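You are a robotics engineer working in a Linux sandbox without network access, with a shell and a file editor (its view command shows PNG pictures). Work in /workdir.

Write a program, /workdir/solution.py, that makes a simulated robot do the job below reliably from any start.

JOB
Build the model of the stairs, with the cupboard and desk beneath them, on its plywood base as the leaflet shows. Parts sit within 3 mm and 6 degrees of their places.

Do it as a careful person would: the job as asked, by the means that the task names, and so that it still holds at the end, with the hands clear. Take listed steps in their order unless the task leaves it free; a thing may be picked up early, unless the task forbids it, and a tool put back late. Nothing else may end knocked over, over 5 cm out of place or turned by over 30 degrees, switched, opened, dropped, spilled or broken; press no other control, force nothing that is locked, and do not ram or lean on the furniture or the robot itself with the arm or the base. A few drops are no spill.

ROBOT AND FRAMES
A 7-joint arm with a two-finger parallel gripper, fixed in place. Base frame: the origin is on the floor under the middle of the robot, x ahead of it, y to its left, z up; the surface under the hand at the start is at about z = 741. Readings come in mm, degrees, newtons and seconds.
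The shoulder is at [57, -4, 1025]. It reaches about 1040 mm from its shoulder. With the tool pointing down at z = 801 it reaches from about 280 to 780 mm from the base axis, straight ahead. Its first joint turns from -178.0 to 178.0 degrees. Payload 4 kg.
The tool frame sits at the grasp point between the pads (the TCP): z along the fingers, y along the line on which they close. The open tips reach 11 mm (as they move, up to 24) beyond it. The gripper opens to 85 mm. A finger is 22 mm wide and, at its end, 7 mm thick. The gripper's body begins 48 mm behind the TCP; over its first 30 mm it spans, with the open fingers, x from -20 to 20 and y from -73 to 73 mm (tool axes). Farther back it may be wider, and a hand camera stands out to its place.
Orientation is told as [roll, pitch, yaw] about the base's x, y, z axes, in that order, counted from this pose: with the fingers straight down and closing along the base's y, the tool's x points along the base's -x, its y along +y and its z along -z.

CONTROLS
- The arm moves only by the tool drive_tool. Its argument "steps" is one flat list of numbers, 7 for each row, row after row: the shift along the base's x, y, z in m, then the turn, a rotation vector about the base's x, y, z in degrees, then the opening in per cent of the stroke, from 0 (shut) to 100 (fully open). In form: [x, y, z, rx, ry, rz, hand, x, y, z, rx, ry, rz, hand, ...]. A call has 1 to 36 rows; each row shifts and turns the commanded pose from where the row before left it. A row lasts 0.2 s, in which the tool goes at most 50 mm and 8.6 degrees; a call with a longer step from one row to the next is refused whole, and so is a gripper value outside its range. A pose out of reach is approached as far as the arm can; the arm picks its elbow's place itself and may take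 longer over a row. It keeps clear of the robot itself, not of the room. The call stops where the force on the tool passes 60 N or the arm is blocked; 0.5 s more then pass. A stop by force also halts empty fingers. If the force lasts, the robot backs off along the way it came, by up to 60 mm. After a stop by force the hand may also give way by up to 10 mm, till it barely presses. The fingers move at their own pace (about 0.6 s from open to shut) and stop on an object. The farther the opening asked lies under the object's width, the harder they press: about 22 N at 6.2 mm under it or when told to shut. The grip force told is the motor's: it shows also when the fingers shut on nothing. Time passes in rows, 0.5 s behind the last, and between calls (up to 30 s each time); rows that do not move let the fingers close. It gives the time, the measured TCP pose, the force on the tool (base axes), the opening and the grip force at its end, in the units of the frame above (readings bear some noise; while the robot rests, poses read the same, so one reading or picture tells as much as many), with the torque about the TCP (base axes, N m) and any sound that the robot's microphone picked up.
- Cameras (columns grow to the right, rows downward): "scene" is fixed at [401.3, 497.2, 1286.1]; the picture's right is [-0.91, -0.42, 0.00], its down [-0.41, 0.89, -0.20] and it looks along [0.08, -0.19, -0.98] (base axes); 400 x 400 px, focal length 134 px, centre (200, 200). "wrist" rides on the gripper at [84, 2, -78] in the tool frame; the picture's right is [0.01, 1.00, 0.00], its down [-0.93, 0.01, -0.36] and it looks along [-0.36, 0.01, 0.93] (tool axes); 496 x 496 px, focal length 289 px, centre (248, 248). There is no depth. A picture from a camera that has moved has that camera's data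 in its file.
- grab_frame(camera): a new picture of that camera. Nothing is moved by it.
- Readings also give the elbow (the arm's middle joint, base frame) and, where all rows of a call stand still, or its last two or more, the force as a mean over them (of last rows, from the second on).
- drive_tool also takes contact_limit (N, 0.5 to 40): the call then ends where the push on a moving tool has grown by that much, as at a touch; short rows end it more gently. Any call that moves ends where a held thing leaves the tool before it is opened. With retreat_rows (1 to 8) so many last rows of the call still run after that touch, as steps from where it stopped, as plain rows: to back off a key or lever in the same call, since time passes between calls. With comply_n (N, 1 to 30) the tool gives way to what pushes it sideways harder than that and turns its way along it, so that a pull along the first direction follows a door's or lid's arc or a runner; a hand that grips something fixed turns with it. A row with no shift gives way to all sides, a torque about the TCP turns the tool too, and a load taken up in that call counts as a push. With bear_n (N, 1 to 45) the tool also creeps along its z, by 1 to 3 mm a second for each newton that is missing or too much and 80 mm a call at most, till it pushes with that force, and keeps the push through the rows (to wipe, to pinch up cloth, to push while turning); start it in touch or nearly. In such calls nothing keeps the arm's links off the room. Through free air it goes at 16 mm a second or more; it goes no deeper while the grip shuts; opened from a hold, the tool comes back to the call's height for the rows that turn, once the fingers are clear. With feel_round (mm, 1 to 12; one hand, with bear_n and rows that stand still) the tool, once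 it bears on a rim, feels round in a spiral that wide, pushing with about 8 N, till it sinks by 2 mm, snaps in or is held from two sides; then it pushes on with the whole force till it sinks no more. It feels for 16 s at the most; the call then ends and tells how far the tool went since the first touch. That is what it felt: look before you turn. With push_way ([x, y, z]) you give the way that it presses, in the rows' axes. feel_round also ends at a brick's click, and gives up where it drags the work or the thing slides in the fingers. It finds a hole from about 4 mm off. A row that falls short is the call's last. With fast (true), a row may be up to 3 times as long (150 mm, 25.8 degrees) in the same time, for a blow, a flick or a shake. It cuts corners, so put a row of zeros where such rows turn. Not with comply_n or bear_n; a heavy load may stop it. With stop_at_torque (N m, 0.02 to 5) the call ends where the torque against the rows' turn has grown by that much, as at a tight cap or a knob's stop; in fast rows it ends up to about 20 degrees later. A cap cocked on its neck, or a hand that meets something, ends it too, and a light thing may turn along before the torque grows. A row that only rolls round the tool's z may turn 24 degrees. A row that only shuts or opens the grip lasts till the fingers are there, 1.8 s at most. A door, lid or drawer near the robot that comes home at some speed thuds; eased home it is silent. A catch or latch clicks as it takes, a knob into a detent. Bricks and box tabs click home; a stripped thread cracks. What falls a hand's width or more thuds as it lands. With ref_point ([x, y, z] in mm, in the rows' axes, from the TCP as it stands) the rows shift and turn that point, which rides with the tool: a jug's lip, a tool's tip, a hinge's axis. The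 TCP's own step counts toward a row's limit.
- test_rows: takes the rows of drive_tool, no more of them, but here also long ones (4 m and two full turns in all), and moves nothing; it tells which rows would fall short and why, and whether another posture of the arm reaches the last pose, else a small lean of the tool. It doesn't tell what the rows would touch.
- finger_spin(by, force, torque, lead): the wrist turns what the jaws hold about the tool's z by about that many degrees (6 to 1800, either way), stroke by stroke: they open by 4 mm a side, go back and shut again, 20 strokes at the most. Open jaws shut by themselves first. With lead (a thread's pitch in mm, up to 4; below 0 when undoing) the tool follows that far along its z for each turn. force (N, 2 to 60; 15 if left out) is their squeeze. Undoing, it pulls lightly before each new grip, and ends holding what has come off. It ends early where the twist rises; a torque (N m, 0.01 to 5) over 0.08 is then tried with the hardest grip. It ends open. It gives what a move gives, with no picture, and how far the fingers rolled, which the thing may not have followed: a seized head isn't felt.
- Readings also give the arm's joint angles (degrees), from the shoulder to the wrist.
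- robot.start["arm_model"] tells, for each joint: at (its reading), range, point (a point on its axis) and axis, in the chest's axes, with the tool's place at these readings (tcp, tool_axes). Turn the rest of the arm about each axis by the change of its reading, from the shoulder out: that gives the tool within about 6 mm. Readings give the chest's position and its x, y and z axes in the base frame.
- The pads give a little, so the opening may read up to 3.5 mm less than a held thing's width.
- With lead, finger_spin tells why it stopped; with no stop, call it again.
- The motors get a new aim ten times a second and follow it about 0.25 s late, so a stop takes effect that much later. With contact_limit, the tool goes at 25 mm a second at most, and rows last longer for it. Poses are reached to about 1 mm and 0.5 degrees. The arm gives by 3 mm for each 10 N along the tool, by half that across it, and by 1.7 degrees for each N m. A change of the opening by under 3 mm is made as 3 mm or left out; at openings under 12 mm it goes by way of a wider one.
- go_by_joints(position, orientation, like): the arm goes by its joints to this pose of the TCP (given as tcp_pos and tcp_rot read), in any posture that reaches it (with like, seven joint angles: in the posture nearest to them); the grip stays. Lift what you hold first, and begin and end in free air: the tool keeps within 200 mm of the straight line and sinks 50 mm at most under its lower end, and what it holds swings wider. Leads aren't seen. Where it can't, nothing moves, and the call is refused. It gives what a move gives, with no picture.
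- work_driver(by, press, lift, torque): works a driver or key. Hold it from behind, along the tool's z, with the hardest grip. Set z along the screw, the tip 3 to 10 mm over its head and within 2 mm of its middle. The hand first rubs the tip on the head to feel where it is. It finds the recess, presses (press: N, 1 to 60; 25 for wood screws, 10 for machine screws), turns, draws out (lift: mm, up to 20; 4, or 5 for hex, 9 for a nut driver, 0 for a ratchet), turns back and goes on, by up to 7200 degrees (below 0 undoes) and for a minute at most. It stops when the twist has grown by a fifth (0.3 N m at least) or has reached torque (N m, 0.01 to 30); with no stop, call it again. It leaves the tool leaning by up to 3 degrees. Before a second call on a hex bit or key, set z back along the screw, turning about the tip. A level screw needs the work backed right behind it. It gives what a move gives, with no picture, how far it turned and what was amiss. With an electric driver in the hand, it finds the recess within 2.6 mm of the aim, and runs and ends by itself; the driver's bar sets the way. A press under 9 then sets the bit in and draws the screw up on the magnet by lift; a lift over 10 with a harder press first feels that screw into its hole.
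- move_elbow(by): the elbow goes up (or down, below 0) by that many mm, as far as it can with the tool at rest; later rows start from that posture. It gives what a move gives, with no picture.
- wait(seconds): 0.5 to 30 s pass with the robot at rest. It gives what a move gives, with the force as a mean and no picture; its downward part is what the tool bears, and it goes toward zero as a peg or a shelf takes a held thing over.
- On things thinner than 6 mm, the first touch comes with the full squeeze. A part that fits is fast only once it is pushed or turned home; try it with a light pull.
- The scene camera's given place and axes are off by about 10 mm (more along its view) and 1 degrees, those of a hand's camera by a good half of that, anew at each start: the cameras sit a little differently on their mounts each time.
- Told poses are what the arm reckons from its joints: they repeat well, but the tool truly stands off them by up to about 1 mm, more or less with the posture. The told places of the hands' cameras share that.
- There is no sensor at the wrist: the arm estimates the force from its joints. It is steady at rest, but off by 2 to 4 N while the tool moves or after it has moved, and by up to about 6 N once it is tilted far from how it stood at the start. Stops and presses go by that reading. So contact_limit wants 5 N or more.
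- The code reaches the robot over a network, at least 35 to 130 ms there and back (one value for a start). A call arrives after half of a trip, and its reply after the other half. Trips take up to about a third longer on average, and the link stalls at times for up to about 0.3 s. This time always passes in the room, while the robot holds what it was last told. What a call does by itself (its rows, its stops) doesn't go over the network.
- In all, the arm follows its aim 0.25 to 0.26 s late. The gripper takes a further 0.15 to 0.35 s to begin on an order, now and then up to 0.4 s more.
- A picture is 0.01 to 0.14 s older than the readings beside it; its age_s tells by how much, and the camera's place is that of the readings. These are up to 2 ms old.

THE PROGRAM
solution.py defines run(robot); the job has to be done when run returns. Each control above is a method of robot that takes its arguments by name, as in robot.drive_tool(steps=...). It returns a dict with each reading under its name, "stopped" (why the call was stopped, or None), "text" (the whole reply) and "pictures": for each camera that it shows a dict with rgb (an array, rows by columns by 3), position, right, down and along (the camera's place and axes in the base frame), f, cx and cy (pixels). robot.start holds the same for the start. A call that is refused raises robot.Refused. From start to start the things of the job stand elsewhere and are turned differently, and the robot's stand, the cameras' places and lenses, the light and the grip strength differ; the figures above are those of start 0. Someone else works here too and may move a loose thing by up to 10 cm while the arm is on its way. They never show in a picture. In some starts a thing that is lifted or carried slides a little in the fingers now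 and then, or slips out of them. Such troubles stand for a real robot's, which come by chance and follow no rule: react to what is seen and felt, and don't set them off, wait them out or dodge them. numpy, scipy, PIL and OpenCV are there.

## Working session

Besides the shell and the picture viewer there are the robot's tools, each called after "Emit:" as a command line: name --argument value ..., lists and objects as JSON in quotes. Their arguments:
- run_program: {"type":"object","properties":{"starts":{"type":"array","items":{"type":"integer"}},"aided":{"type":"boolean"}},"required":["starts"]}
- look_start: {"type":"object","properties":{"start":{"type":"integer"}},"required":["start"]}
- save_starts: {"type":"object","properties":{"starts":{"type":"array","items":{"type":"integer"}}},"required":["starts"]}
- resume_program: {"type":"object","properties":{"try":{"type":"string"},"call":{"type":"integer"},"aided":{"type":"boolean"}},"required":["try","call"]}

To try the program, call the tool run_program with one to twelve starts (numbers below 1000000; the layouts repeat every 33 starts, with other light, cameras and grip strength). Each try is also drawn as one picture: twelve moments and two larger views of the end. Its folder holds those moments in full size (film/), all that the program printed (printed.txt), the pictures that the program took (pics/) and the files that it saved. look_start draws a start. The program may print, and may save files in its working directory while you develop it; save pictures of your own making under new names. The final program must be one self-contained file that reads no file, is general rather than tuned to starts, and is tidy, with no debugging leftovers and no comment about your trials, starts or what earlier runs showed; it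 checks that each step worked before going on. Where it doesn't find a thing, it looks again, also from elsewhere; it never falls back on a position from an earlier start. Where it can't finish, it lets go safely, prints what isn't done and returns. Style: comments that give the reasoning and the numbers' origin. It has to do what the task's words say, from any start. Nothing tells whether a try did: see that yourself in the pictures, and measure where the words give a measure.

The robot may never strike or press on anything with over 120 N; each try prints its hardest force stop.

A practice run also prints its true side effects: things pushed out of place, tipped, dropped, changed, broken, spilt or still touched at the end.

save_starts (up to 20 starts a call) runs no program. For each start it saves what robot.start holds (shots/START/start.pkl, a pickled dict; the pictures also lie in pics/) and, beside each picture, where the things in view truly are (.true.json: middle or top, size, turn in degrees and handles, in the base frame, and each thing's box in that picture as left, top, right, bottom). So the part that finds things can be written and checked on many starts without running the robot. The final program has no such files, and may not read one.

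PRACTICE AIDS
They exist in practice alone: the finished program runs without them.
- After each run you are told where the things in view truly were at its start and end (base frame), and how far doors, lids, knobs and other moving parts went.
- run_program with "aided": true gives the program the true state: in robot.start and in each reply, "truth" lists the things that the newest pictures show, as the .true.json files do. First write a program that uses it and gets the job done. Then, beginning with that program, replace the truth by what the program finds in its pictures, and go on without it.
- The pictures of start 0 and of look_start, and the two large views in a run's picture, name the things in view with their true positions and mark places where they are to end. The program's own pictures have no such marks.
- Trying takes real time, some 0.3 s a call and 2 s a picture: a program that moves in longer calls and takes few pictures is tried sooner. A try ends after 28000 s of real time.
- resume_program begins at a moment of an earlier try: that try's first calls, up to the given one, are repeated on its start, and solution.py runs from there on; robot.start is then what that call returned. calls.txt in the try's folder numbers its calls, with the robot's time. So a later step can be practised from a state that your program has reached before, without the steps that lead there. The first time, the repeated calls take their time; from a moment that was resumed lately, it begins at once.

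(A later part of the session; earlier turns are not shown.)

```bash
cd /workdir; cat src/80_hands.py
```

```text
# ----------------------------------------------------------------------------
# Taking parts.
# ----------------------------------------------------------------------------

Access = collections.namedtuple("Access", "cost twin opening stop", defaults=[None] * 3)
Plan = collections.namedtuple("Plan", "cost grip pick place")
Stop = collections.namedtuple("Stop", "cost release rest put")
NO_ACCESS = Access(np.inf)


def best_plan(kind, picks, places):
    """The grip that best serves both for taking a part and for putting it down, or None."""
    best = Plan(np.inf, None, None, None)
    for k, grip in enumerate(kind.grips):
        if grip.cost + 1 < best.cost and grip.cost + picks(k).cost < best.cost:
            best = min(best, Plan(grip.cost + picks(k).cost + places(k).cost, grip, picks(k), places(k)),
                       key=lambda plan: plan.cost)
    return best if best.grip else None


class Picker(Finder):

    def access(self, room, T, kind, grip, sides=()):
        """The best way for the hand to hold a part at pose T by a grip, and to come or go with open fingers."""
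        options = []
        for k, twin in enumerate(kind.twins):
            tool = T @ twin @ grip.pose
            # The tips may skim the mat: the arm gives way by a millimetre for 2 N.
            if norm(wrist_of(tool)) > LONGEST or room.height(apply(tool, finger_cloud(grip.width))) < -1.2:
                continue
            spare = min(slack(tool), slack(shift(z=kind.entry + 22) @ tool), slack(tool @ shift(z=-35)))
            if spare > 0:
                off_side = min((abs(wrap(bearing(tool[:2, 0]) - self.heading(s))) for s in sides), default=0)
                j5, _, j7 = np.abs(posture(tool)[0][4:])
                awkward = angle_between(tool[:3, 2], -EZ) / 60 + ramp(j5, 80, 120) + j7 / 300 + ramp(spare, 20, 0)
                reversed_ = k > 0 and kind.shape.flat_sided
                options.append((awkward + off_side / 60 + 1.2 * reversed_ + self.tries[id(grip)] ** 2 / 4, twin, tool))
        best = NO_ACCESS
        for cost, twin, tool in sorted(options, key=lambda option: option[0]):
            way = [tool @ shift(z=-back) for back in (0, 12, 24, 40)]
            if cost < best.cost and room.gap(apply(tool, finger_cloud(grip.width))) > 0.2 and all(
                    room.arm_gap(U) > 0 for U in way[::3]):
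                for play in (8, 5, 3):
                    opening = grip.width + 2 * play
                    gap = min(play, *(room.gap(apply(U, finger_cloud(opening))) for U in way))
                    if room.height(apply(tool, finger_cloud(opening))) > -1.5 and gap > 0.5:
                        best = min(best, Access(cost + 4 / (gap + 0.5), twin, opening), key=lambda a: a.cost)
        return best

    def holds(self, part, T, room=None, sides=()):
        """The access to a part at pose T, as a function of the grip's number."""
        room = room or self.room([part])
        return functools.cache(lambda k: self.access(room, T, part.kind, part.kind.grips[k], sides))

    def final_holds(self, part):
        holds = self.holds(part, self.base @ part.place @ part.release, sides=part.kind.camera)
        return lambda k: NO_ACCESS if part.kind.grips[k].rough else holds(k)

    def grip_cost(self, part, T, onward, room=None):
        """How hard it would be to pick a part up at pose T by a grip that gets it further."""
        plan = best_plan(part.kind, self.holds(part, T, room), onward)
        return plan.cost if plan else np.inf

    def least_support(self, part):
        """How much of its outline has to show for a part to count as seen. After each failure less: it may just be faint."""
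        return part.kind.clear * max(0.66 - 0.06 * self.tries.total(), 0.33)

    def remeasure(self, part, views):
        """Refine a resting part's pose. The newest view alone has to bear it out: the part may have been moved."""
        kind, shape, blockers = part.kind, part.shape, self.blockers([part])

        def scored(start):
            T = fit(shape, start, views, [4, 4, len(views), 1, 1, 4], blockers=blockers).pose
            return fit(shape, T, views[-1:], [0.3] * 6, blockers=blockers, reaches=(1.5,)).support, T
        score, T = scored(part.pose)
        note(" remeasure", views[-1].id, score, ps(inv(self.base) @ T))
        mark(views[-1], shape, T)
        if len(views) == 1:
            starts = [T] + [pose(d * way) @ part.pose for d in (7, 14) for way in circle(0, 0, 0, 1, 8)
                            if score < 0.8 * kind.clear]
            starts += [start @ kind.decoy for start in starts if kind.decoy is not None]
            better, U = max(map(scored, starts), key=lambda s: s[0])
            if better > max(score + 0.05, 0.65 * kind.clear):
                note(" better", better, ps(inv(self.base) @ U))
                part.pose = U
                raise Replan(f"the {kind.name} lies a little otherwise than it seemed to")
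        if score < self.least_support(part):
            raise Trouble(f"the {kind.name} is not where it was")
        part.pose = T

    def pick(self, part, plan):
        arm, grip, self.handled = self.arm, plan.grip, part
        part.pose = part.pose @ plan.pick.twin
        self.tries[id(grip)] += 1
        note("pick", part.kind.name, plan.cost, grip.cost, plan.pick.cost, plan.place.cost, plan.pick.opening, plan.place.opening, ps(grip.pose))

        # The camera on its way in cannot tell depth from a shift along the pads; a look from the side can.
        tool = part.pose @ grip.pose
        side = bearing(tool[:2, 0]) - np.copysign(80, posture(tool)[0][6])
        views = [self.look_at(apply(part.pose, part.shape.centre), 130 + part.shape.radius, side, 35, part)]
        self.remeasure(part, views)
        overlap = tip_reach(grip.width) - apply(inv(grip.pose), part.shape.cloud)[:, 2].min()
        back = shift(z=-min(overlap, 25) - 12)
        arm.set_grip(plan.pick.opening)
        self.travel(part.pose @ grip.pose @ back)
        views.append(arm.view())
        self.remeasure(part, views)

        tool = part.pose @ grip.pose
        arrived = arm.drive([tool @ back] + straight(tool @ back, tool, 5), contact_limit=8)
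        note(" at", ps(inv(tool) @ arm.tool), arm.force)
        if arrived or norm((arm.tool - tool)[:3, 3]) < 2:
            arm.pinch(grip.width)
            if arm.finger_force < 12:         # it has turned to a narrower way across
                arm.pinch(arm.opening)
        note(" shut", arm.opening, ps(inv(tool) @ arm.tool), arm.force, arm.finger_force, arm.grip)
        if not max(grip.width - 4.5, arm.grip + 1.5) < arm.opening < grip.width + 2.5:
            self.withdraw(plan.pick.opening)
            raise Trouble(f"the fingers did not close on the {part.kind.name}")
        self.held, self.taken = part, (part.pose, plan.pick.opening)
        self.in_hand = self.gripped = inv(grip.pose)

    def carry(self, T):
        """Lift the part that has just been gripped, see that it has come along, and bring it to pose T."""
        arm, gripped, lifted = self.arm, self.gripped, shift(z=24) @ self.arm.aim
        corners = self.low_route(lifted, T @ inv(gripped))
        arm.glide(straight(arm.aim, lifted, 6))
        self.measure_held()
        goal = T @ inv(self.in_hand)
        self.travel(goal, corners[:-1] + [goal] if corners and self.gripped is gripped else None)

    def measure_held(self):
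        """See how the part sits in the hand. The pads fix it across their faces, but it may slide down and turn."""
        self.check_hold()
        view, shape, blockers = self.arm.view(), self.held.shape, self.blockers([self.held])
        pads = view.tool @ shift(z=tip_reach(view.opening) - 10)
        before, down = inv(pads) @ view.tool @ self.gripped, unit(-pads[2, :3] * (1, 0, 1))

        def slid(found):
            slide = inv(pads) @ found.pose @ inv(before)
            return norm(slide[:3, 3]) + norm(turn_between(np.eye(4), slide))

        def tried(slide, start):
            return fit(shape, pads @ slide @ inv(pads) @ start, [view], [0.5, 0.4, 0.6, 0.5, 0.8, 0.4], pads, blockers,
                       (4, 2.5, 1.5, 1.5))
        drops, asides = [pose(d * down) for d in range(0, 16, 3)], [pose(d * np.cross(EY, down)) for d in range(-6, 7, 3)]
        turns, cants = [turn(a * EY) for a in range(-12, 13, 3)], [turn(a * EX) for a in range(-12, 13, 3)]
        found = tried(np.eye(4), pads @ before)
        rounds = [[A @ B for A in shifts for B in twists if not np.allclose(A, B)] for shifts, twists in
                  ((drops, turns), (asides, turns[2:-2]), ([inv(drops[1])] + drops[:2], cants))]
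        if self.held.kind is RAILS:       # it is seen edge on, so a shift and a turn together can look like neither
            rounds = [drops + turns]
        for slides in rounds:
            # Edges behind the part bear out many a pose by chance, so a slide has to be seen clearly.
            found = max([found] + [tried(slide, found.pose) for slide in slides],
                        key=lambda f: f.support - 0.03 * np.sqrt(slid(f)))
        note(" held", view.id, found.support, int(found.count), ps(inv(pads) @ found.pose @ inv(before)), view.opening, against(view, self.held, found.pose))
        mark(view, self.held.shape, found.pose)
        if found.support < 0.85 * self.least_support(self.held):
            raise Trouble(f"the {self.held.kind.name} has turned in the fingers")
        self.in_hand = inv(view.tool) @ found.pose
        if slid(found) > 2:
            self.gripped = self.in_hand
        return view

    def withdraw(self, opening):
        self.arm.set_grip(opening)
        self.arm.glide(straight(self.arm.aim, self.arm.aim @ shift(z=-35), 9))

    def let_go(self, opening):
        arm, part = self.arm, self.held
        part.pose, self.held = arm.tool @ self.in_hand, None
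        arm.drive([pose(arm.tool[:3, 3], arm.aim[:3, :3])])      # the arm stops pushing before the fingers part
        self.withdraw(opening)

    def set_down(self, T, opening):
        """Lower the held part to a pose till it touches, and let go."""
        arm = self.arm
        self.travel(shift(z=30) @ T @ inv(self.in_hand))
        with contextlib.suppress(Trouble):
            self.measure_held()
        if self.held is not None:
            tool = T @ inv(self.in_hand)
            arm.drive(straight(shift(z=20) @ tool, shift(z=-6) @ tool, 2), contact_limit=5)
            note(" down", ps(inv(tool) @ arm.tool), arm.force, bool(arm.stopped))
            self.let_go(opening)

    def settled(self, shape, level):
        """How a part comes to rest on mat, racks and base, from a pose on the mat that may cut through them."""
        points = apply(inv(self.base) @ level, np.vstack([shape.cloud, shape.skin, shape.edges[:, 0]]))
        ground = np.full(len(points), -BASE_THICK)
        for bar in (bar for fixed in RACKS + [BASE] for bar in fixed.opaque):
            over = bar.distance(points * (1, 1, 0) + (1 - BASE_THICK) * EZ) < -0.7
            ground[over] = np.maximum(ground[over], bar.corners[:, 2].max())
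        centre = apply(inv(self.base) @ level, shape.balance)
        arms = np.c_[np.ones(len(points)), (points - centre)[:, :2]]
        tips = [(-0.5, 0.5) if shape.flat_sided else (0, 0)] * 2
        lift, dx, dy = linprog([1, 0, 0], -arms, points[:, 2] - ground, bounds=[(None, None)] + tips).x
        return self.base @ shift(z=lift) @ turn(np.degrees([dy, -dx, 0]), centre) @ inv(self.base) @ level

    def clearances(self, things):
        """A function that tells, for places (x, y) in the model frame, how far it is to the things or the bench's edge."""
        corner, cell = np.array([MAT_X[0], MAT_Y[0]]), 3
        bare = np.zeros((np.ptp(MAT_Y) // cell, np.ptp(MAT_X) // cell), np.uint8)
        bare[8:-8, 1:-1] = 1
        for shape, T in things:
            for solid in shape.solids:
                corners = (apply(inv(self.top) @ T, solid.corners)[:, :2] - corner) / cell
                cv2.fillConvexPoly(bare, cv2.convexHull(corners.round().astype(np.int32)), 0)
        distances = cell * cv2.distanceTransform(bare, cv2.DIST_L2, 5)
        return lambda places: sample(distances, (places - corner) / cell)

    def free_spots(self, part, rest, things, count):
        """For each heading, `count` places on the mat clear of the things, for a part lying as in `rest`; the best first.

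        A good one is roomy, within easy reach, off the bench's edge, and on the part's way to the model.
        """
        spots = np.array(list(itertools.product(range(-500, 501, 10), range(-170, 220, 10), [0])))
        places, clearance, found = apply(self.top, spots), self.clearances(things), []
        drawbacks = (norm(places - part.pose[:3, 3]) / 150 + norm(spots) / 300 + 2 * ramp(spots[:, 1], -90, -170)
                     + (norm((places - SHOULDER)[:, :2]) / 100 - 5.2) ** 2)
        for R in (turn(yaw * EZ) for yaw in range(0, 360, 15)):
            free = clearance((spots[:, None] + apply(R @ rest, part.shape.wire[::2, 0]))[..., :2]).min(1)
            cost = drawbacks + 25 / np.maximum(free - 6, 1e-3) + norm(turn_between(part.pose, self.top @ R @ rest)) / 180
            for _ in range(count):
                n = cost.argmin()
                if cost[n] < 25:
                    found.append((cost[n], self.top @ pose(spots[n]) @ R))
                cost[norm(spots - spots[n]) < 90] = np.inf
        return [T for _, T in sorted(found, key=lambda option: option[0])]

    def stopovers(self, part):
        """Places to put a part down for a new grip, the best first: (pose at release, pose at rest)."""
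        kind, shape = part.kind, part.shape
        if kind is RAILS:
            # On the emptied ladder the hand can lean far enough to stand the rail up. Its bar
            # rights itself from 43 degrees, so the hand need not lie down all the way. It rolls a centimetre then.
            for roll, skew, y in itertools.product((33, 36, 39), (0, 15, -15, 30, -30, 45, -45), (-10, 20, -40, 50, -70)):
                for side, sign in itertools.product((0, 180), (-1, 1)):
                    T = self.top @ shift(301, y, 15) @ turn((side + skew) * EZ)
                    yield T @ shift(z=1.8) @ turn(sign * roll * EX) @ inv(RAIL_AXES), T @ shift(y=9.5 * sign) @ inv(RAIL_AXES)
        for k, (release, rest) in enumerate(kind.layings):
            for T in self.free_spots(part, rest, self.blockers([part]), 2 if k > 1 else 4):
                yield T @ release, T @ rest
        for face in kind.faces[1:] if kind in (WALL_STRINGS, OPEN_STRINGS) else ():      # these may lie across a rack
            for T in self.free_spots(part, face, self.things([part]) + [(POST_RACK, self.base)], 3):
                rest = self.settled(shape, T @ face)
                if all(norm(turn_between(rest, self.settled(shape, pose(off) @ T @ face))) < 2 for off in circle(0, 0, 0, 6, 4)):
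                    yield rest, rest

    def prospects(self, part, suits=lambda T: True):
        """How a part that is held by a grip gets to its place: straight, or by way of 1, 2 or 3 stopovers that suit.

        A fallen part may need more than one, for each turns it by a quarter at most.
        """
        room, prospects = self.room([part]), [self.final_holds(part)]
        stops = [Stop(k / 50, release, rest, self.holds(part, release, room))
                 for k, (release, rest) in enumerate(self.stopovers(part))]

        def by_a_stop(onward):
            @functools.cache
            def thence(n):
                cost = self.grip_cost(part, stops[n].rest, onward, room)
                return stops[n].cost + cost if cost < np.inf and suits(stops[n].rest) else np.inf

            @functools.cache
            def access(k):
                ways = (stop.put(k)._replace(cost=stop.put(k).cost + thence(n), stop=stop)
                        for n, stop in enumerate(stops) if stop.put(k).cost < np.inf and thence(n) < np.inf)
                return min(itertools.islice(ways, 8), key=lambda way: way.cost, default=NO_ACCESS)
            return access
        for _ in range(3):
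            prospects.append(by_a_stop(prospects[-1]))
        return prospects

    def any_prospect(self, part):
        prospects = self.prospects(part)
        return lambda k: next((onward(k) for onward in prospects if onward(k).cost < np.inf), NO_ACCESS)

    def regrip(self, part, suits=lambda T: True):
        """Move a part to a pose that suits and that brings it nearer to being fitted. False if there is no way."""
        here = self.holds(part, part.pose)
        for onward in self.prospects(part, suits)[1:]:
            plan = best_plan(part.kind, here, onward)
            if plan:
                release = plan.place.stop.release @ plan.place.twin
                note("stopover", plan.cost, ps(inv(self.base) @ release))
                self.pick(part, plan)
                self.carry(shift(z=30) @ release)
                self.set_down(release, plan.place.opening)
                part.pose = plan.place.stop.rest
                return True
        return False

    def clear_way(self, part):
        """Set aside one of the one or two loose parts that keep the hand from this one. False if that would not help."""
        def frees(others, T=None):
            """With the first of the others at pose T and the rest gone."""
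            obstacles = self.room([part, *others]).obstacles + ([] if T is None else [(others[0].shape, T)])
            return self.grip_cost(part, part.pose, onward, Room(obstacles, self.top)) < np.inf
        onward, loose = self.any_prospect(part), [p for p in self.parts if not p.fitted and p.pose is not None]
        near = [p for p in loose if p is not part and norm((p.pose - part.pose)[:3, 3]) < p.shape.radius + 250]
        for count in (1, 2) if frees(near) else ():
            for others in itertools.permutations(near, count):
                if frees(others) and self.regrip(others[0], functools.partial(frees, others)):
                    return True
        return False
```

```bash
cd /workdir; cat src/90_builder.py src/85_nudge.py
```

```text
# ----------------------------------------------------------------------------
# Building.
# ----------------------------------------------------------------------------

def is_small(part, off):
    """Whether an offset from a part's place lies well inside the job's 3 mm and 6 degrees."""
    if part.kind is TREADS:         # till its post is in, it can swing on its pin as far as the next riser lets it
        off = turn(-np.clip(bearing(off[:2, 0]), -8, 8) * EZ, STRING_Y * EY) @ off
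    angle = norm(turn_between(np.eye(4), off)) if part.shape.flat_sided else angle_between(off[:3, 2], EZ)
    return norm(apply(off, part.shape.centre) - part.shape.centre) < 2.5 and angle < 4


class Builder(Nudger):

    def sight(self, part, view):
        """The model frame as this view shows it, so that the arm's and the camera's errors cancel."""
        members = [(BASE, np.eye(4))] + [(p.shape, inv(self.base) @ p.pose) for p in self.parts if p.fitted]
        found = fit(Group(members), self.base, [view], [1.5, 1.5, 0.3, 0.05, 0.05, 0.4], self.base @ part.place,
                    self.blockers(), (4, 2.5, 1.5, 1.5))
        note(" sight", view.id, found.support, int(found.count), ps(inv(self.base @ part.place) @ found.pose @ part.place))
        for shape, T in members:
            mark(view, shape, found.pose @ T)
        return found.pose

    def swung(self, tread, view, model):
        """How far a tread's free hole is off the string's under it: till its post is in, it swings on its pin."""
        T, pin_, blockers = model @ inv(self.base) @ tread.pose, model @ tread.place @ shift(y=STRING_Y), self.blockers([tread])
        fits = [(fit(TREAD, turn(angle * EZ, pin_[:3, 3]) @ T, [view], [0.3, 0.3, 0.05, 0.05, 0.05, 3], pin_, blockers), angle)
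                for angle in range(-9, 10, 3)]
        found, _ = max(fits, key=lambda tried: tried[0].support - abs(tried[1]) / 100)
        tread.pose = self.base @ inv(model) @ found.pose
        off = apply(inv(model @ tread.place) @ found.pose, -STRING_Y * EY)[:2] + (0, STRING_Y)
        note(" swung", found.support, int(found.count), off)
        return off

    def seat(self, part, plan):
        """Lower the held part onto its pins or into its slots. Where it stops high, lift it, look and aim anew."""
        arm, entry, model = self.arm, part.kind.entry, self.base
        place, home = part.place @ part.release @ plan.place.twin, min(entry / 3, 3)

        def tool_at(height, aside=(0, 0)):
            return model @ shift(*aside, height) @ place @ inv(self.in_hand)

        def height():
            self.check_hold()
            return (inv(model) @ arm.tool @ self.in_hand - place)[2, 3]
        self.carry(model @ shift(z=entry + 16) @ place)
        for attempt in range(4):
            view = self.measure_held()
            model = self.sight(part, view)
            mouth = np.zeros(2) if part.shape.flat_sided else self.swung(part.mates[0], view, model)
            arm.glide([tool_at(entry + 3, mouth)])
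            self.check_hold()
            note(" hover", ps(inv(model) @ arm.tool @ self.in_hand @ inv(pose((0, 0, 0), place[:3, :3])) - pose(place[:3, 3], np.zeros((3, 3)))), arm.force)
            if attempt == 0:          # the first look is from too high up to go by
                continue
            path = []
            if mouth.any():
                # The tenon enters the tread and then brings it round over the string's hole.
                path = straight(arm.aim, tool_at(entry - 3, mouth), 1.5)
                path += straight(path[-1], tool_at(entry - 4.5), 2) + [tool_at(entry - 4.5)]
            arm.drive(path + straight(path[-1] if path else arm.aim, tool_at(-7), 1.5), contact_limit=6)
            note(" down", ps(inv(model) @ arm.tool @ self.in_hand @ inv(pose((0, 0, 0), place[:3, :3])) - pose(place[:3, 3], np.zeros((3, 3)))), arm.force, bool(arm.stopped))
            if height() > home:       # slots leave 0.3 mm a side, which is about as true as the arm lands
                arm.drive([arm.aim] * 2, bear_n=part.kind.push, feel_round=2.5, push_way=[0, 0, -1])
                arm.aim = arm.tool
                note(" felt", ps(inv(model) @ arm.tool @ self.in_hand @ inv(pose((0, 0, 0), place[:3, :3])) - pose(place[:3, 3], np.zeros((3, 3)))), arm.force, bool(arm.stopped))
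            if height() < home:
                return self.let_go(plan.place.opening)
            arm.glide([shift(z=max(entry - height(), 0) + 3) @ arm.aim])
        raise Trouble(f"the {part.kind.name} does not go in")

    def judge(self, part, T):
        """Take it that a part is at pose T. It counts as fitted if that is its place and its mates are in."""
        goal = self.base @ part.place
        T = part.kind.nearest_twin(T, goal)
        part.fitted = is_small(part, inv(goal) @ T) and all(mate.fitted for mate in part.mates)
        part.pose = goal if part.fitted and part.kind is not TREADS else T
        return part.fitted

    def inspect(self, part):
        """See that the part is in its place. If the first glance leaves a doubt, look from all round."""
        view = self.arm.view()
        model, blockers = self.sight(part, view), self.blockers([part])
        found = fit(part.shape, model @ part.place, [view], [1, 1, 1, 1, 1, 2], blockers=blockers)
        mark(view, part.shape, found.pose)
        note("INSPECT", part.kind.name, found.support, ps(inv(model @ part.place) @ found.pose), against(view, part, model @ part.place))
        if found.support < 0.8 * part.kind.clear or not self.judge(part, self.base @ inv(model) @ found.pose):
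            self.rise()
            views = self.look_round(apply(model @ part.place, part.shape.centre), 150 + part.shape.radius)
            score, T = polish(part.shape, model @ part.place, views, blockers)
            for view in views: mark(view, part.shape, T)
            note("SECOND", views[0].id, score, ps(inv(model @ part.place) @ T))
            if score < 0.65 * part.kind.clear or not self.judge(part, T):
                raise Trouble(f"the {part.kind.name} does not sit in its place")

    def review(self):
        """Look the model over, for a fall or a hard try may have upset a part that was in its place."""
        self.rise()
        views = self.look_model_over()
        for part in [p for p in self.parts if p.fitted]:
            blockers, least = self.blockers([part]), 0.65 * part.kind.clear
            found = fit(part.shape, part.pose, views, [1, 1, 1, 1, 1, 2], blockers=blockers)
            off = inv(self.base @ part.place) @ found.pose
            note("REVIEW", part.kind.name, found.support, int(found.count), ps(off), views[0].id)
            for view in views: mark(view, part.shape, found.pose)
            # Much is hidden by now, so a part has to be seen plainly to be off, or to be gone.
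            if found.count > 80 and (found.support < least or not is_small(part, off)):
                score, T = polish(part.shape, part.pose, views, blockers)
                note(" doubt", score, ps(inv(self.base @ part.place) @ T))
                if score > least:
                    self.judge(part, T)
                elif found.support < least / 2:
                    self.find_again(part)
                    self.judge(part, part.pose)

    def alike(self, part):
        """The loose parts that can stand in for a part. One that lies on the model or on another has to go first."""
        def on_top(p):
            points = apply(p.pose, p.shape.skin)
            return in_sight(points, points[0] - 1e4 * EZ, self.things([p])).mean() < 0.9
        loose = [p for p in self.parts if p.kind is part.kind and not p.fitted and p.pose is not None]
        return list(filter(on_top, loose)) or loose

    def choose(self, part):
        """Let the like part that is easiest to get at be this one. Gives its plan, or None."""
        final = self.final_holds(part)
        plans = [(best_plan(p.kind, self.holds(p, p.pose), final), p) for p in self.alike(part)]
        plan, best = min(plans, key=lambda option: option[0].cost if option[0] else np.inf)
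        part.pose, best.pose = best.pose, part.pose
        return plan

    def bring_within_reach(self, part):
        """For a part that no grip takes straight to its place."""
        moves = self.regrip, self.nudge, self.clear_way, functools.partial(self.nudge, surely=False)
        for move, T in itertools.product(moves, [p.pose for p in self.alike(part)]):
            other = next(p for p in self.parts if p.pose is T)
            part.pose, other.pose = other.pose, part.pose
            if move(part):
                return
        raise Stuck(f"the {part.kind.name} lies where the hand cannot take it")

    def strays(self, part):
        """Loose parts of other kinds that lie on the model and have to come off it first, the highest first."""
        def place(p):
            return apply(inv(self.base) @ p.pose, p.shape.centre)
        loose = [p for p in self.parts if p.kind is not part.kind and not p.fitted and p.pose is not None]
        return sorted((p for p in loose if (abs(place(p)) < BASE.high)[:2].all()), key=lambda p: -place(p)[2])

    def work_on(self, part):
        """Fit a part, or do the next thing that has to be done before it can be taken."""
        if not self.alike(part):
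            self.find_again(part)
        if any(self.regrip(stray) for stray in self.strays(part)):
            return
        plan = self.choose(part)
        if plan:
            self.pick(part, plan)
            self.seat(part, plan)
            self.inspect(part)
        else:
            self.bring_within_reach(part)

    def recover(self, part):
        """After trouble: put back what is held, find the part that was in work, and see to the model."""
        at_model = BASE.distance(apply(inv(self.base), self.arm.tool[None, :3, 3]) * (1, 1, 0))[0] < 100
        if self.held is not None:
            self.set_down(*self.taken)
        lost = part if self.handled is None or self.handled.fitted else self.handled
        self.find_again(lost)
        self.judge(lost, lost.pose)
        if at_model:
            self.review()

    def build(self):
        """Work on the first part that is not in its place, till a last look finds them all in."""
        turns, trouble = collections.Counter(), None
        for part in iter(lambda: next((p for p in self.parts if not p.fitted), None), None):
            turns[part] += 1
            if turns[part] == 1:
                self.tries.clear()
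                checkpoint(self, str(self.parts.index(part)))
            elif turns[part] > 16:
                raise Stuck(f"the {part.kind.name} could not be fitted")
            try:
                if trouble is None or isinstance(trouble, Replan):
                    self.work_on(part)
                else:
                    self.recover(part)
                trouble = None
                if all(p.fitted for p in self.parts):
                    checkpoint(self, "19")
                    self.review()
            except Trouble as error:
                note("TROUBLE", error)
                checkpoint(self, f"{self.parts.index(part)}t{turns[part]}")
                print(f"Trouble: {error}.")
                trouble = error
                turns[part] += 4 * isinstance(error, Stuck)      # a fresh look may help, but not many

    def stand_clear(self):
        """Let go of whatever is still held, where it cannot fall, and take the hand away from the work."""
        arm = self.arm
        if self.held is not None:
            with contextlib.suppress(Trouble):
                self.set_down(*self.taken)
        if self.held is not None:
            arm.drive(straight(arm.aim, shift(z=self.top[2, 3] - arm.aim[2, 3]) @ arm.aim, 4), contact_limit=6)
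            self.let_go(self.taken[1])
        if self.base is not None:
            self.rise()
        arm.glide([arm.aim])

    def prepare(self):
        self.find_base()
        self.unknown = UNSEEN
        self.calibrate()
        views = self.overview()
        self.find_leaflet(views)
        self.find_parts(views)
        for part in self.parts:
            if part.pose is None:
                with contextlib.suppress(Trouble):      # it may come to light as others are taken away
                    self.find_again(part)
        self.unknown = []


def run(robot):
    builder = Builder(robot, leaflet_steps())
    try:
        builder.prepare()
        builder.build()
    except (Trouble, robot.Refused) as error:
        print(f"Stopped: {error}.")
    finally:
        builder.stand_clear()
    missing = [part.kind.name for part in builder.parts if not part.fitted]
    print(f"Not done; still to be fitted: {', '.join(missing)}." if missing else "All 19 parts are seen in their places.")
# ----------------------------------------------------------------------------
# Nudging a part that lies where no grip fits, with the fingers nearly shut.
# ----------------------------------------------------------------------------

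# motions take the part, step by step, to `after`. A pusher has to be `aside` of its middle; None if none can do it.
Slide = collections.namedtuple("Slide", "cost name way aside motions before after")
# The tool's path begins in free air over its second pose.
Stroke = collections.namedtuple("Stroke", "opening path presses")
NARROW = 13.0         # the least opening that the fingers go to directly


class Nudger(Picker):

    def slides(self, room, part):
        """Ways for a part to slide, roll or turn along which it meets nothing.

        A push through the middle goes straight. One at a distance y from it also turns the part, by y / r**2
        a millimetre, where r is the part's mean radius (the usual model of sliding with friction).
        """
        shape, T = part.shape, part.pose
        points, centre, spin = apply(T, shape.cloud), apply(T, shape.balance), np.degrees((0.55 * shape.radius) ** -2)
        level = turn(turn_onto(part.kind.up(T), EZ), centre) @ T
        level = shift(z=-room.height(apply(level, shape.corners))) @ level
        others = Room([thing for thing in room.obstacles if thing[0] not in RACKS + [BASE]], self.top)
        least, sunk = min(others.gap(points) - 0.5, 5), min(room.gap(points), 0) - 0.5
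        stride, axis = 10 if shape.flat_sided else 5, min(level[:3, :3].T, key=lambda axis: abs(axis[2]))
        for side, share in itertools.product(range(0, 360, 45), (0, -0.6, 0.6, None)):
            middle = pose(centre) @ turn((bearing(axis) + side) * EZ)
            if share is None and side < 90:
                aside, step = None, turn((10 if side else -10) * EZ)
            elif share is not None and side % 90 == 0:
                aside = share * apply(inv(middle), points)[:, 1].max()
                step = shift(x=stride) @ turn(-stride * aside * spin * EZ)
            elif share == 0 and shape.flat_sided:
                aside, step = None, shift(x=stride)
            else:
                continue
            step, motions, after = middle @ step @ inv(middle), [np.eye(4)], T
            for n in range(1, 6 if share else 19):
                motions, before = motions + [step @ motions[-1]], after
                after = self.settled(shape, motions[-1] @ level)
                if apply(after - before, shape.balance)[2] > 2 or others.gap(apply(after, shape.cloud)) < least:
                    after = step @ before       # it cannot lie down there, but may still be propped up
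                    if room.gap(apply(after, shape.cloud)) < sunk:
                        break
                if self.off_mat(after) > self.off_mat(before) + 1:
                    break
                if n in (2, 3, 4, 6, 9, 13, 18):
                    # Where a part is turned or ends propped up, the outcome is less sure.
                    doubt = (share != 0) + angle_between(part.kind.up(after), EZ) / 10
                    name = round(bearing(middle[:2, 0]) / 45) % 8, share
                    yield Slide(n / 5 + doubt, name, middle, aside, motions, before, after)

    def fingertips(self, way, opening):
        """The tool's poses, with the fingertips at the origin of `way`, in which the hand may nudge; upright first."""
        outward = np.cross(unit((way[:3, 3] - SHOULDER) * (1, 1, 0)), EZ)
        tilts = [outward * a for a in (0, 10, 20, 30, 40)]
        tilts += [way[:3, :3] @ v * a for a in (15, 30, 45) for v in circle(0, 0, 0, 1, 8)]
        return [pose(way[:3, 3]) @ turn(tilt) @ hand_axes(bearing(way[:2, 0]) + quarter) @ shift(z=-tip_reach(opening))
                for tilt in tilts for quarter in (180, 0, 90, 270)]

    def pushes(self, room, part, slide):
        """The strokes that would bring a slide about by pushing on the part's side."""
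        fingers, ahead = finger_cloud(NARROW), slide.way[:3, 0]
        if slide.aside is None or part.kind.up(part.pose) @ ahead < -0.15:       # it would ride up
            return
        local = apply(inv(slide.way) @ part.pose, part.shape.cloud)
        near = local[abs(local[:, 1] - slide.aside) < FINGER_WIDTH / 2]
        edge = near[near[:, 0] < near[:, 0].min() + 4].min(0)
        start = slide.way @ shift(edge[0], slide.aside + np.sign(slide.aside) * FINGER_WIDTH / 2, edge[2])
        foot, way_in = room.height(start[None, :3, 3]), np.vstack([fingers - back * EZ for back in (0, 15, 35)])

        def gap(tool):
            return part.shape.distance(apply(inv(part.pose) @ tool, way_in)).min()
        for tool, height in itertools.product(self.fingertips(start, NARROW), (max(foot - 3, 0), foot + 1.5)):
            tool = shift(z=height - room.height(apply(tool, fingers))) @ tool
            while slack(tool) > 0 and gap(tool) < 2.5:
                tool = pose(-1.5 * ahead) @ tool
            if gap(shift(z=-3) @ tool) > gap(tool) - 1.3:       # fingers that overhang a part would tip it over
                path = [pose((M @ start - start)[:3, 3] + 3.5 * ahead) @ tool for M in slide.motions]
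                yield Stroke(NARROW, [tool @ shift(z=-35), tool] + path, False)

    def drags(self, room, part, slide):
        """The strokes that would bring a slide about by pressing on a low, level part: the pads grip better than the mat.

        To turn it, both fingers have to press, and far apart.
        """
        shape, ahead, top = part.shape, slide.way[:3, 0], apply(part.pose, part.shape.corners)[:, 2].max()
        if slide.aside or top > self.top[2, 3] + 36 or angle_between(part.kind.up(part.pose), EZ) > 9:
            return
        turns = slide.motions[1][0, 0] < 0.999
        rolls = not shape.flat_sided and not turns and abs(part.pose[:3, 2] @ ahead) < 0.5
        for opening in (66, 36) if turns else (NARROW,):
            fingers = finger_cloud(opening)
            for tool, offset in itertools.product(self.fingertips(slide.way, opening), (-8, -3, 2, 5, 8) if rolls else (0, 6, 12)):
                tips = apply(tool, fingers)
                tips = tips[tips[:, 2] < tips[:, 2].min() + 0.6]
                if slack(tool) < -15 or rolls and (np.ptp(tips @ ahead) < 20 or abs(tool[:3, 0] @ ahead) < 0.9):
                    continue
                tool = pose((slide.way[:3, 3] - tips.mean(0) + offset * ahead) * (1, 1, 0) + (top - tips[:, 2].min()) * EZ) @ tool
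                for _ in range(8):
                    gaps = shape.distance(apply(inv(part.pose) @ tool, fingers))
                    tool = shift(z=-np.clip(gaps.min(), 0, 2 * shape.flat_sided)) @ tool
                if not turns or np.ptp(fingers[gaps < gaps.min() + 0.8, 1]) > opening:
                    # A post that rolls goes half as far as the fingers.
                    yield Stroke(opening, [shift(z=25) @ tool] + [(M @ M if rolls else M) @ tool for M in slide.motions], True)

    def plan_nudge(self, part, surely):
        """The best slide and its stroke, or None. Unless it has to help surely, it need only give more room or reach."""
        room, clearance, best = self.room([part]), self.clearances(self.blockers([part])), (np.inf, None)
        grip_cost = functools.partial(self.grip_cost, part, onward=self.any_prospect(part), room=room)

        def outlook(slide):
            if surely:        # best if it is enough even when it falls a step short
                cost = grip_cost(slide.after)
                return cost if np.isinf(cost) else np.clip(grip_cost(slide.before), cost, cost + 3)
            strain = abs(norm((slide.after[:3, 3] - SHOULDER)[:2]) - 550) / 20
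            free = clearance(apply(inv(self.top) @ slide.after, part.shape.corners)[None, :, :2])
            return 2 + strain + 20 * ramp(free, 60, 0).mean()

        def is_free(stroke):
            return all(slack(T) > 0 for T in stroke.path) and all(
                room.gap(apply(T, finger_cloud(stroke.opening))) > 0.5 and room.arm_gap(T) > 1 for T in stroke.path)
        for slide in sorted(self.slides(room, part), key=lambda slide: slide.cost):
            for presses, strokes in ((True, self.drags), (False, self.pushes)):
                # A part that is pressed on follows more truly than one that is pushed.
                cost = slide.cost + 1.5 * (not presses) + self.tries[slide.name, presses] ** 2 * (1 if surely else 4)
                stroke = cost + 2 < best[0] and next(filter(is_free, strokes(room, part, slide)), None)
                if stroke:
                    best = min(best, (cost + outlook(slide), (slide, stroke)), key=lambda option: option[0])
        return best[1]

    def nudge(self, part, surely=True):
        """Push or drag a part to where it can be gripped. False if there is no way to."""
        arm, plan = self.arm, self.plan_nudge(part, surely)
        if plan is None:
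            return False
        (slide, (opening, (above, start, *path), presses)), self.handled = plan, part
        note("slide", surely, f"DRAG{opening:.0f}" if presses else "push", slide.name, len(slide.motions) - 1, ps(inv(self.top) @ part.pose), ps(inv(self.top) @ slide.after), ps(inv(self.top) @ start))
        self.tries[slide.name, presses] += 1
        arm.set_grip(opening)
        self.travel(above)
        self.remeasure(part, [arm.view()])
        arm.drive(straight(above, shift(z=-6 * presses) @ start, 2 if presses else 5), contact_limit=5 if presses else 8)
        short = (arm.tool - start)[2, 3]
        if short < 2.5:
            press = shift(z=presses * (short - 2.5))       # some 6 N
            arm.drive([press @ T for T in [start] * presses + path], contact_limit=15)
        note(" slid", short, arm.force, ps(inv(path[-1]) @ arm.tool), arm.stopped)
        clear = pose((0, 0, 5) if presses else -4 * slide.way[:3, 0]) @ arm.aim
        arm.glide([arm.aim, clear, clear, pose((above - start)[:3, 3]) @ clear])
        part.pose = slide.after
        self.find_again(part)
        return True
```

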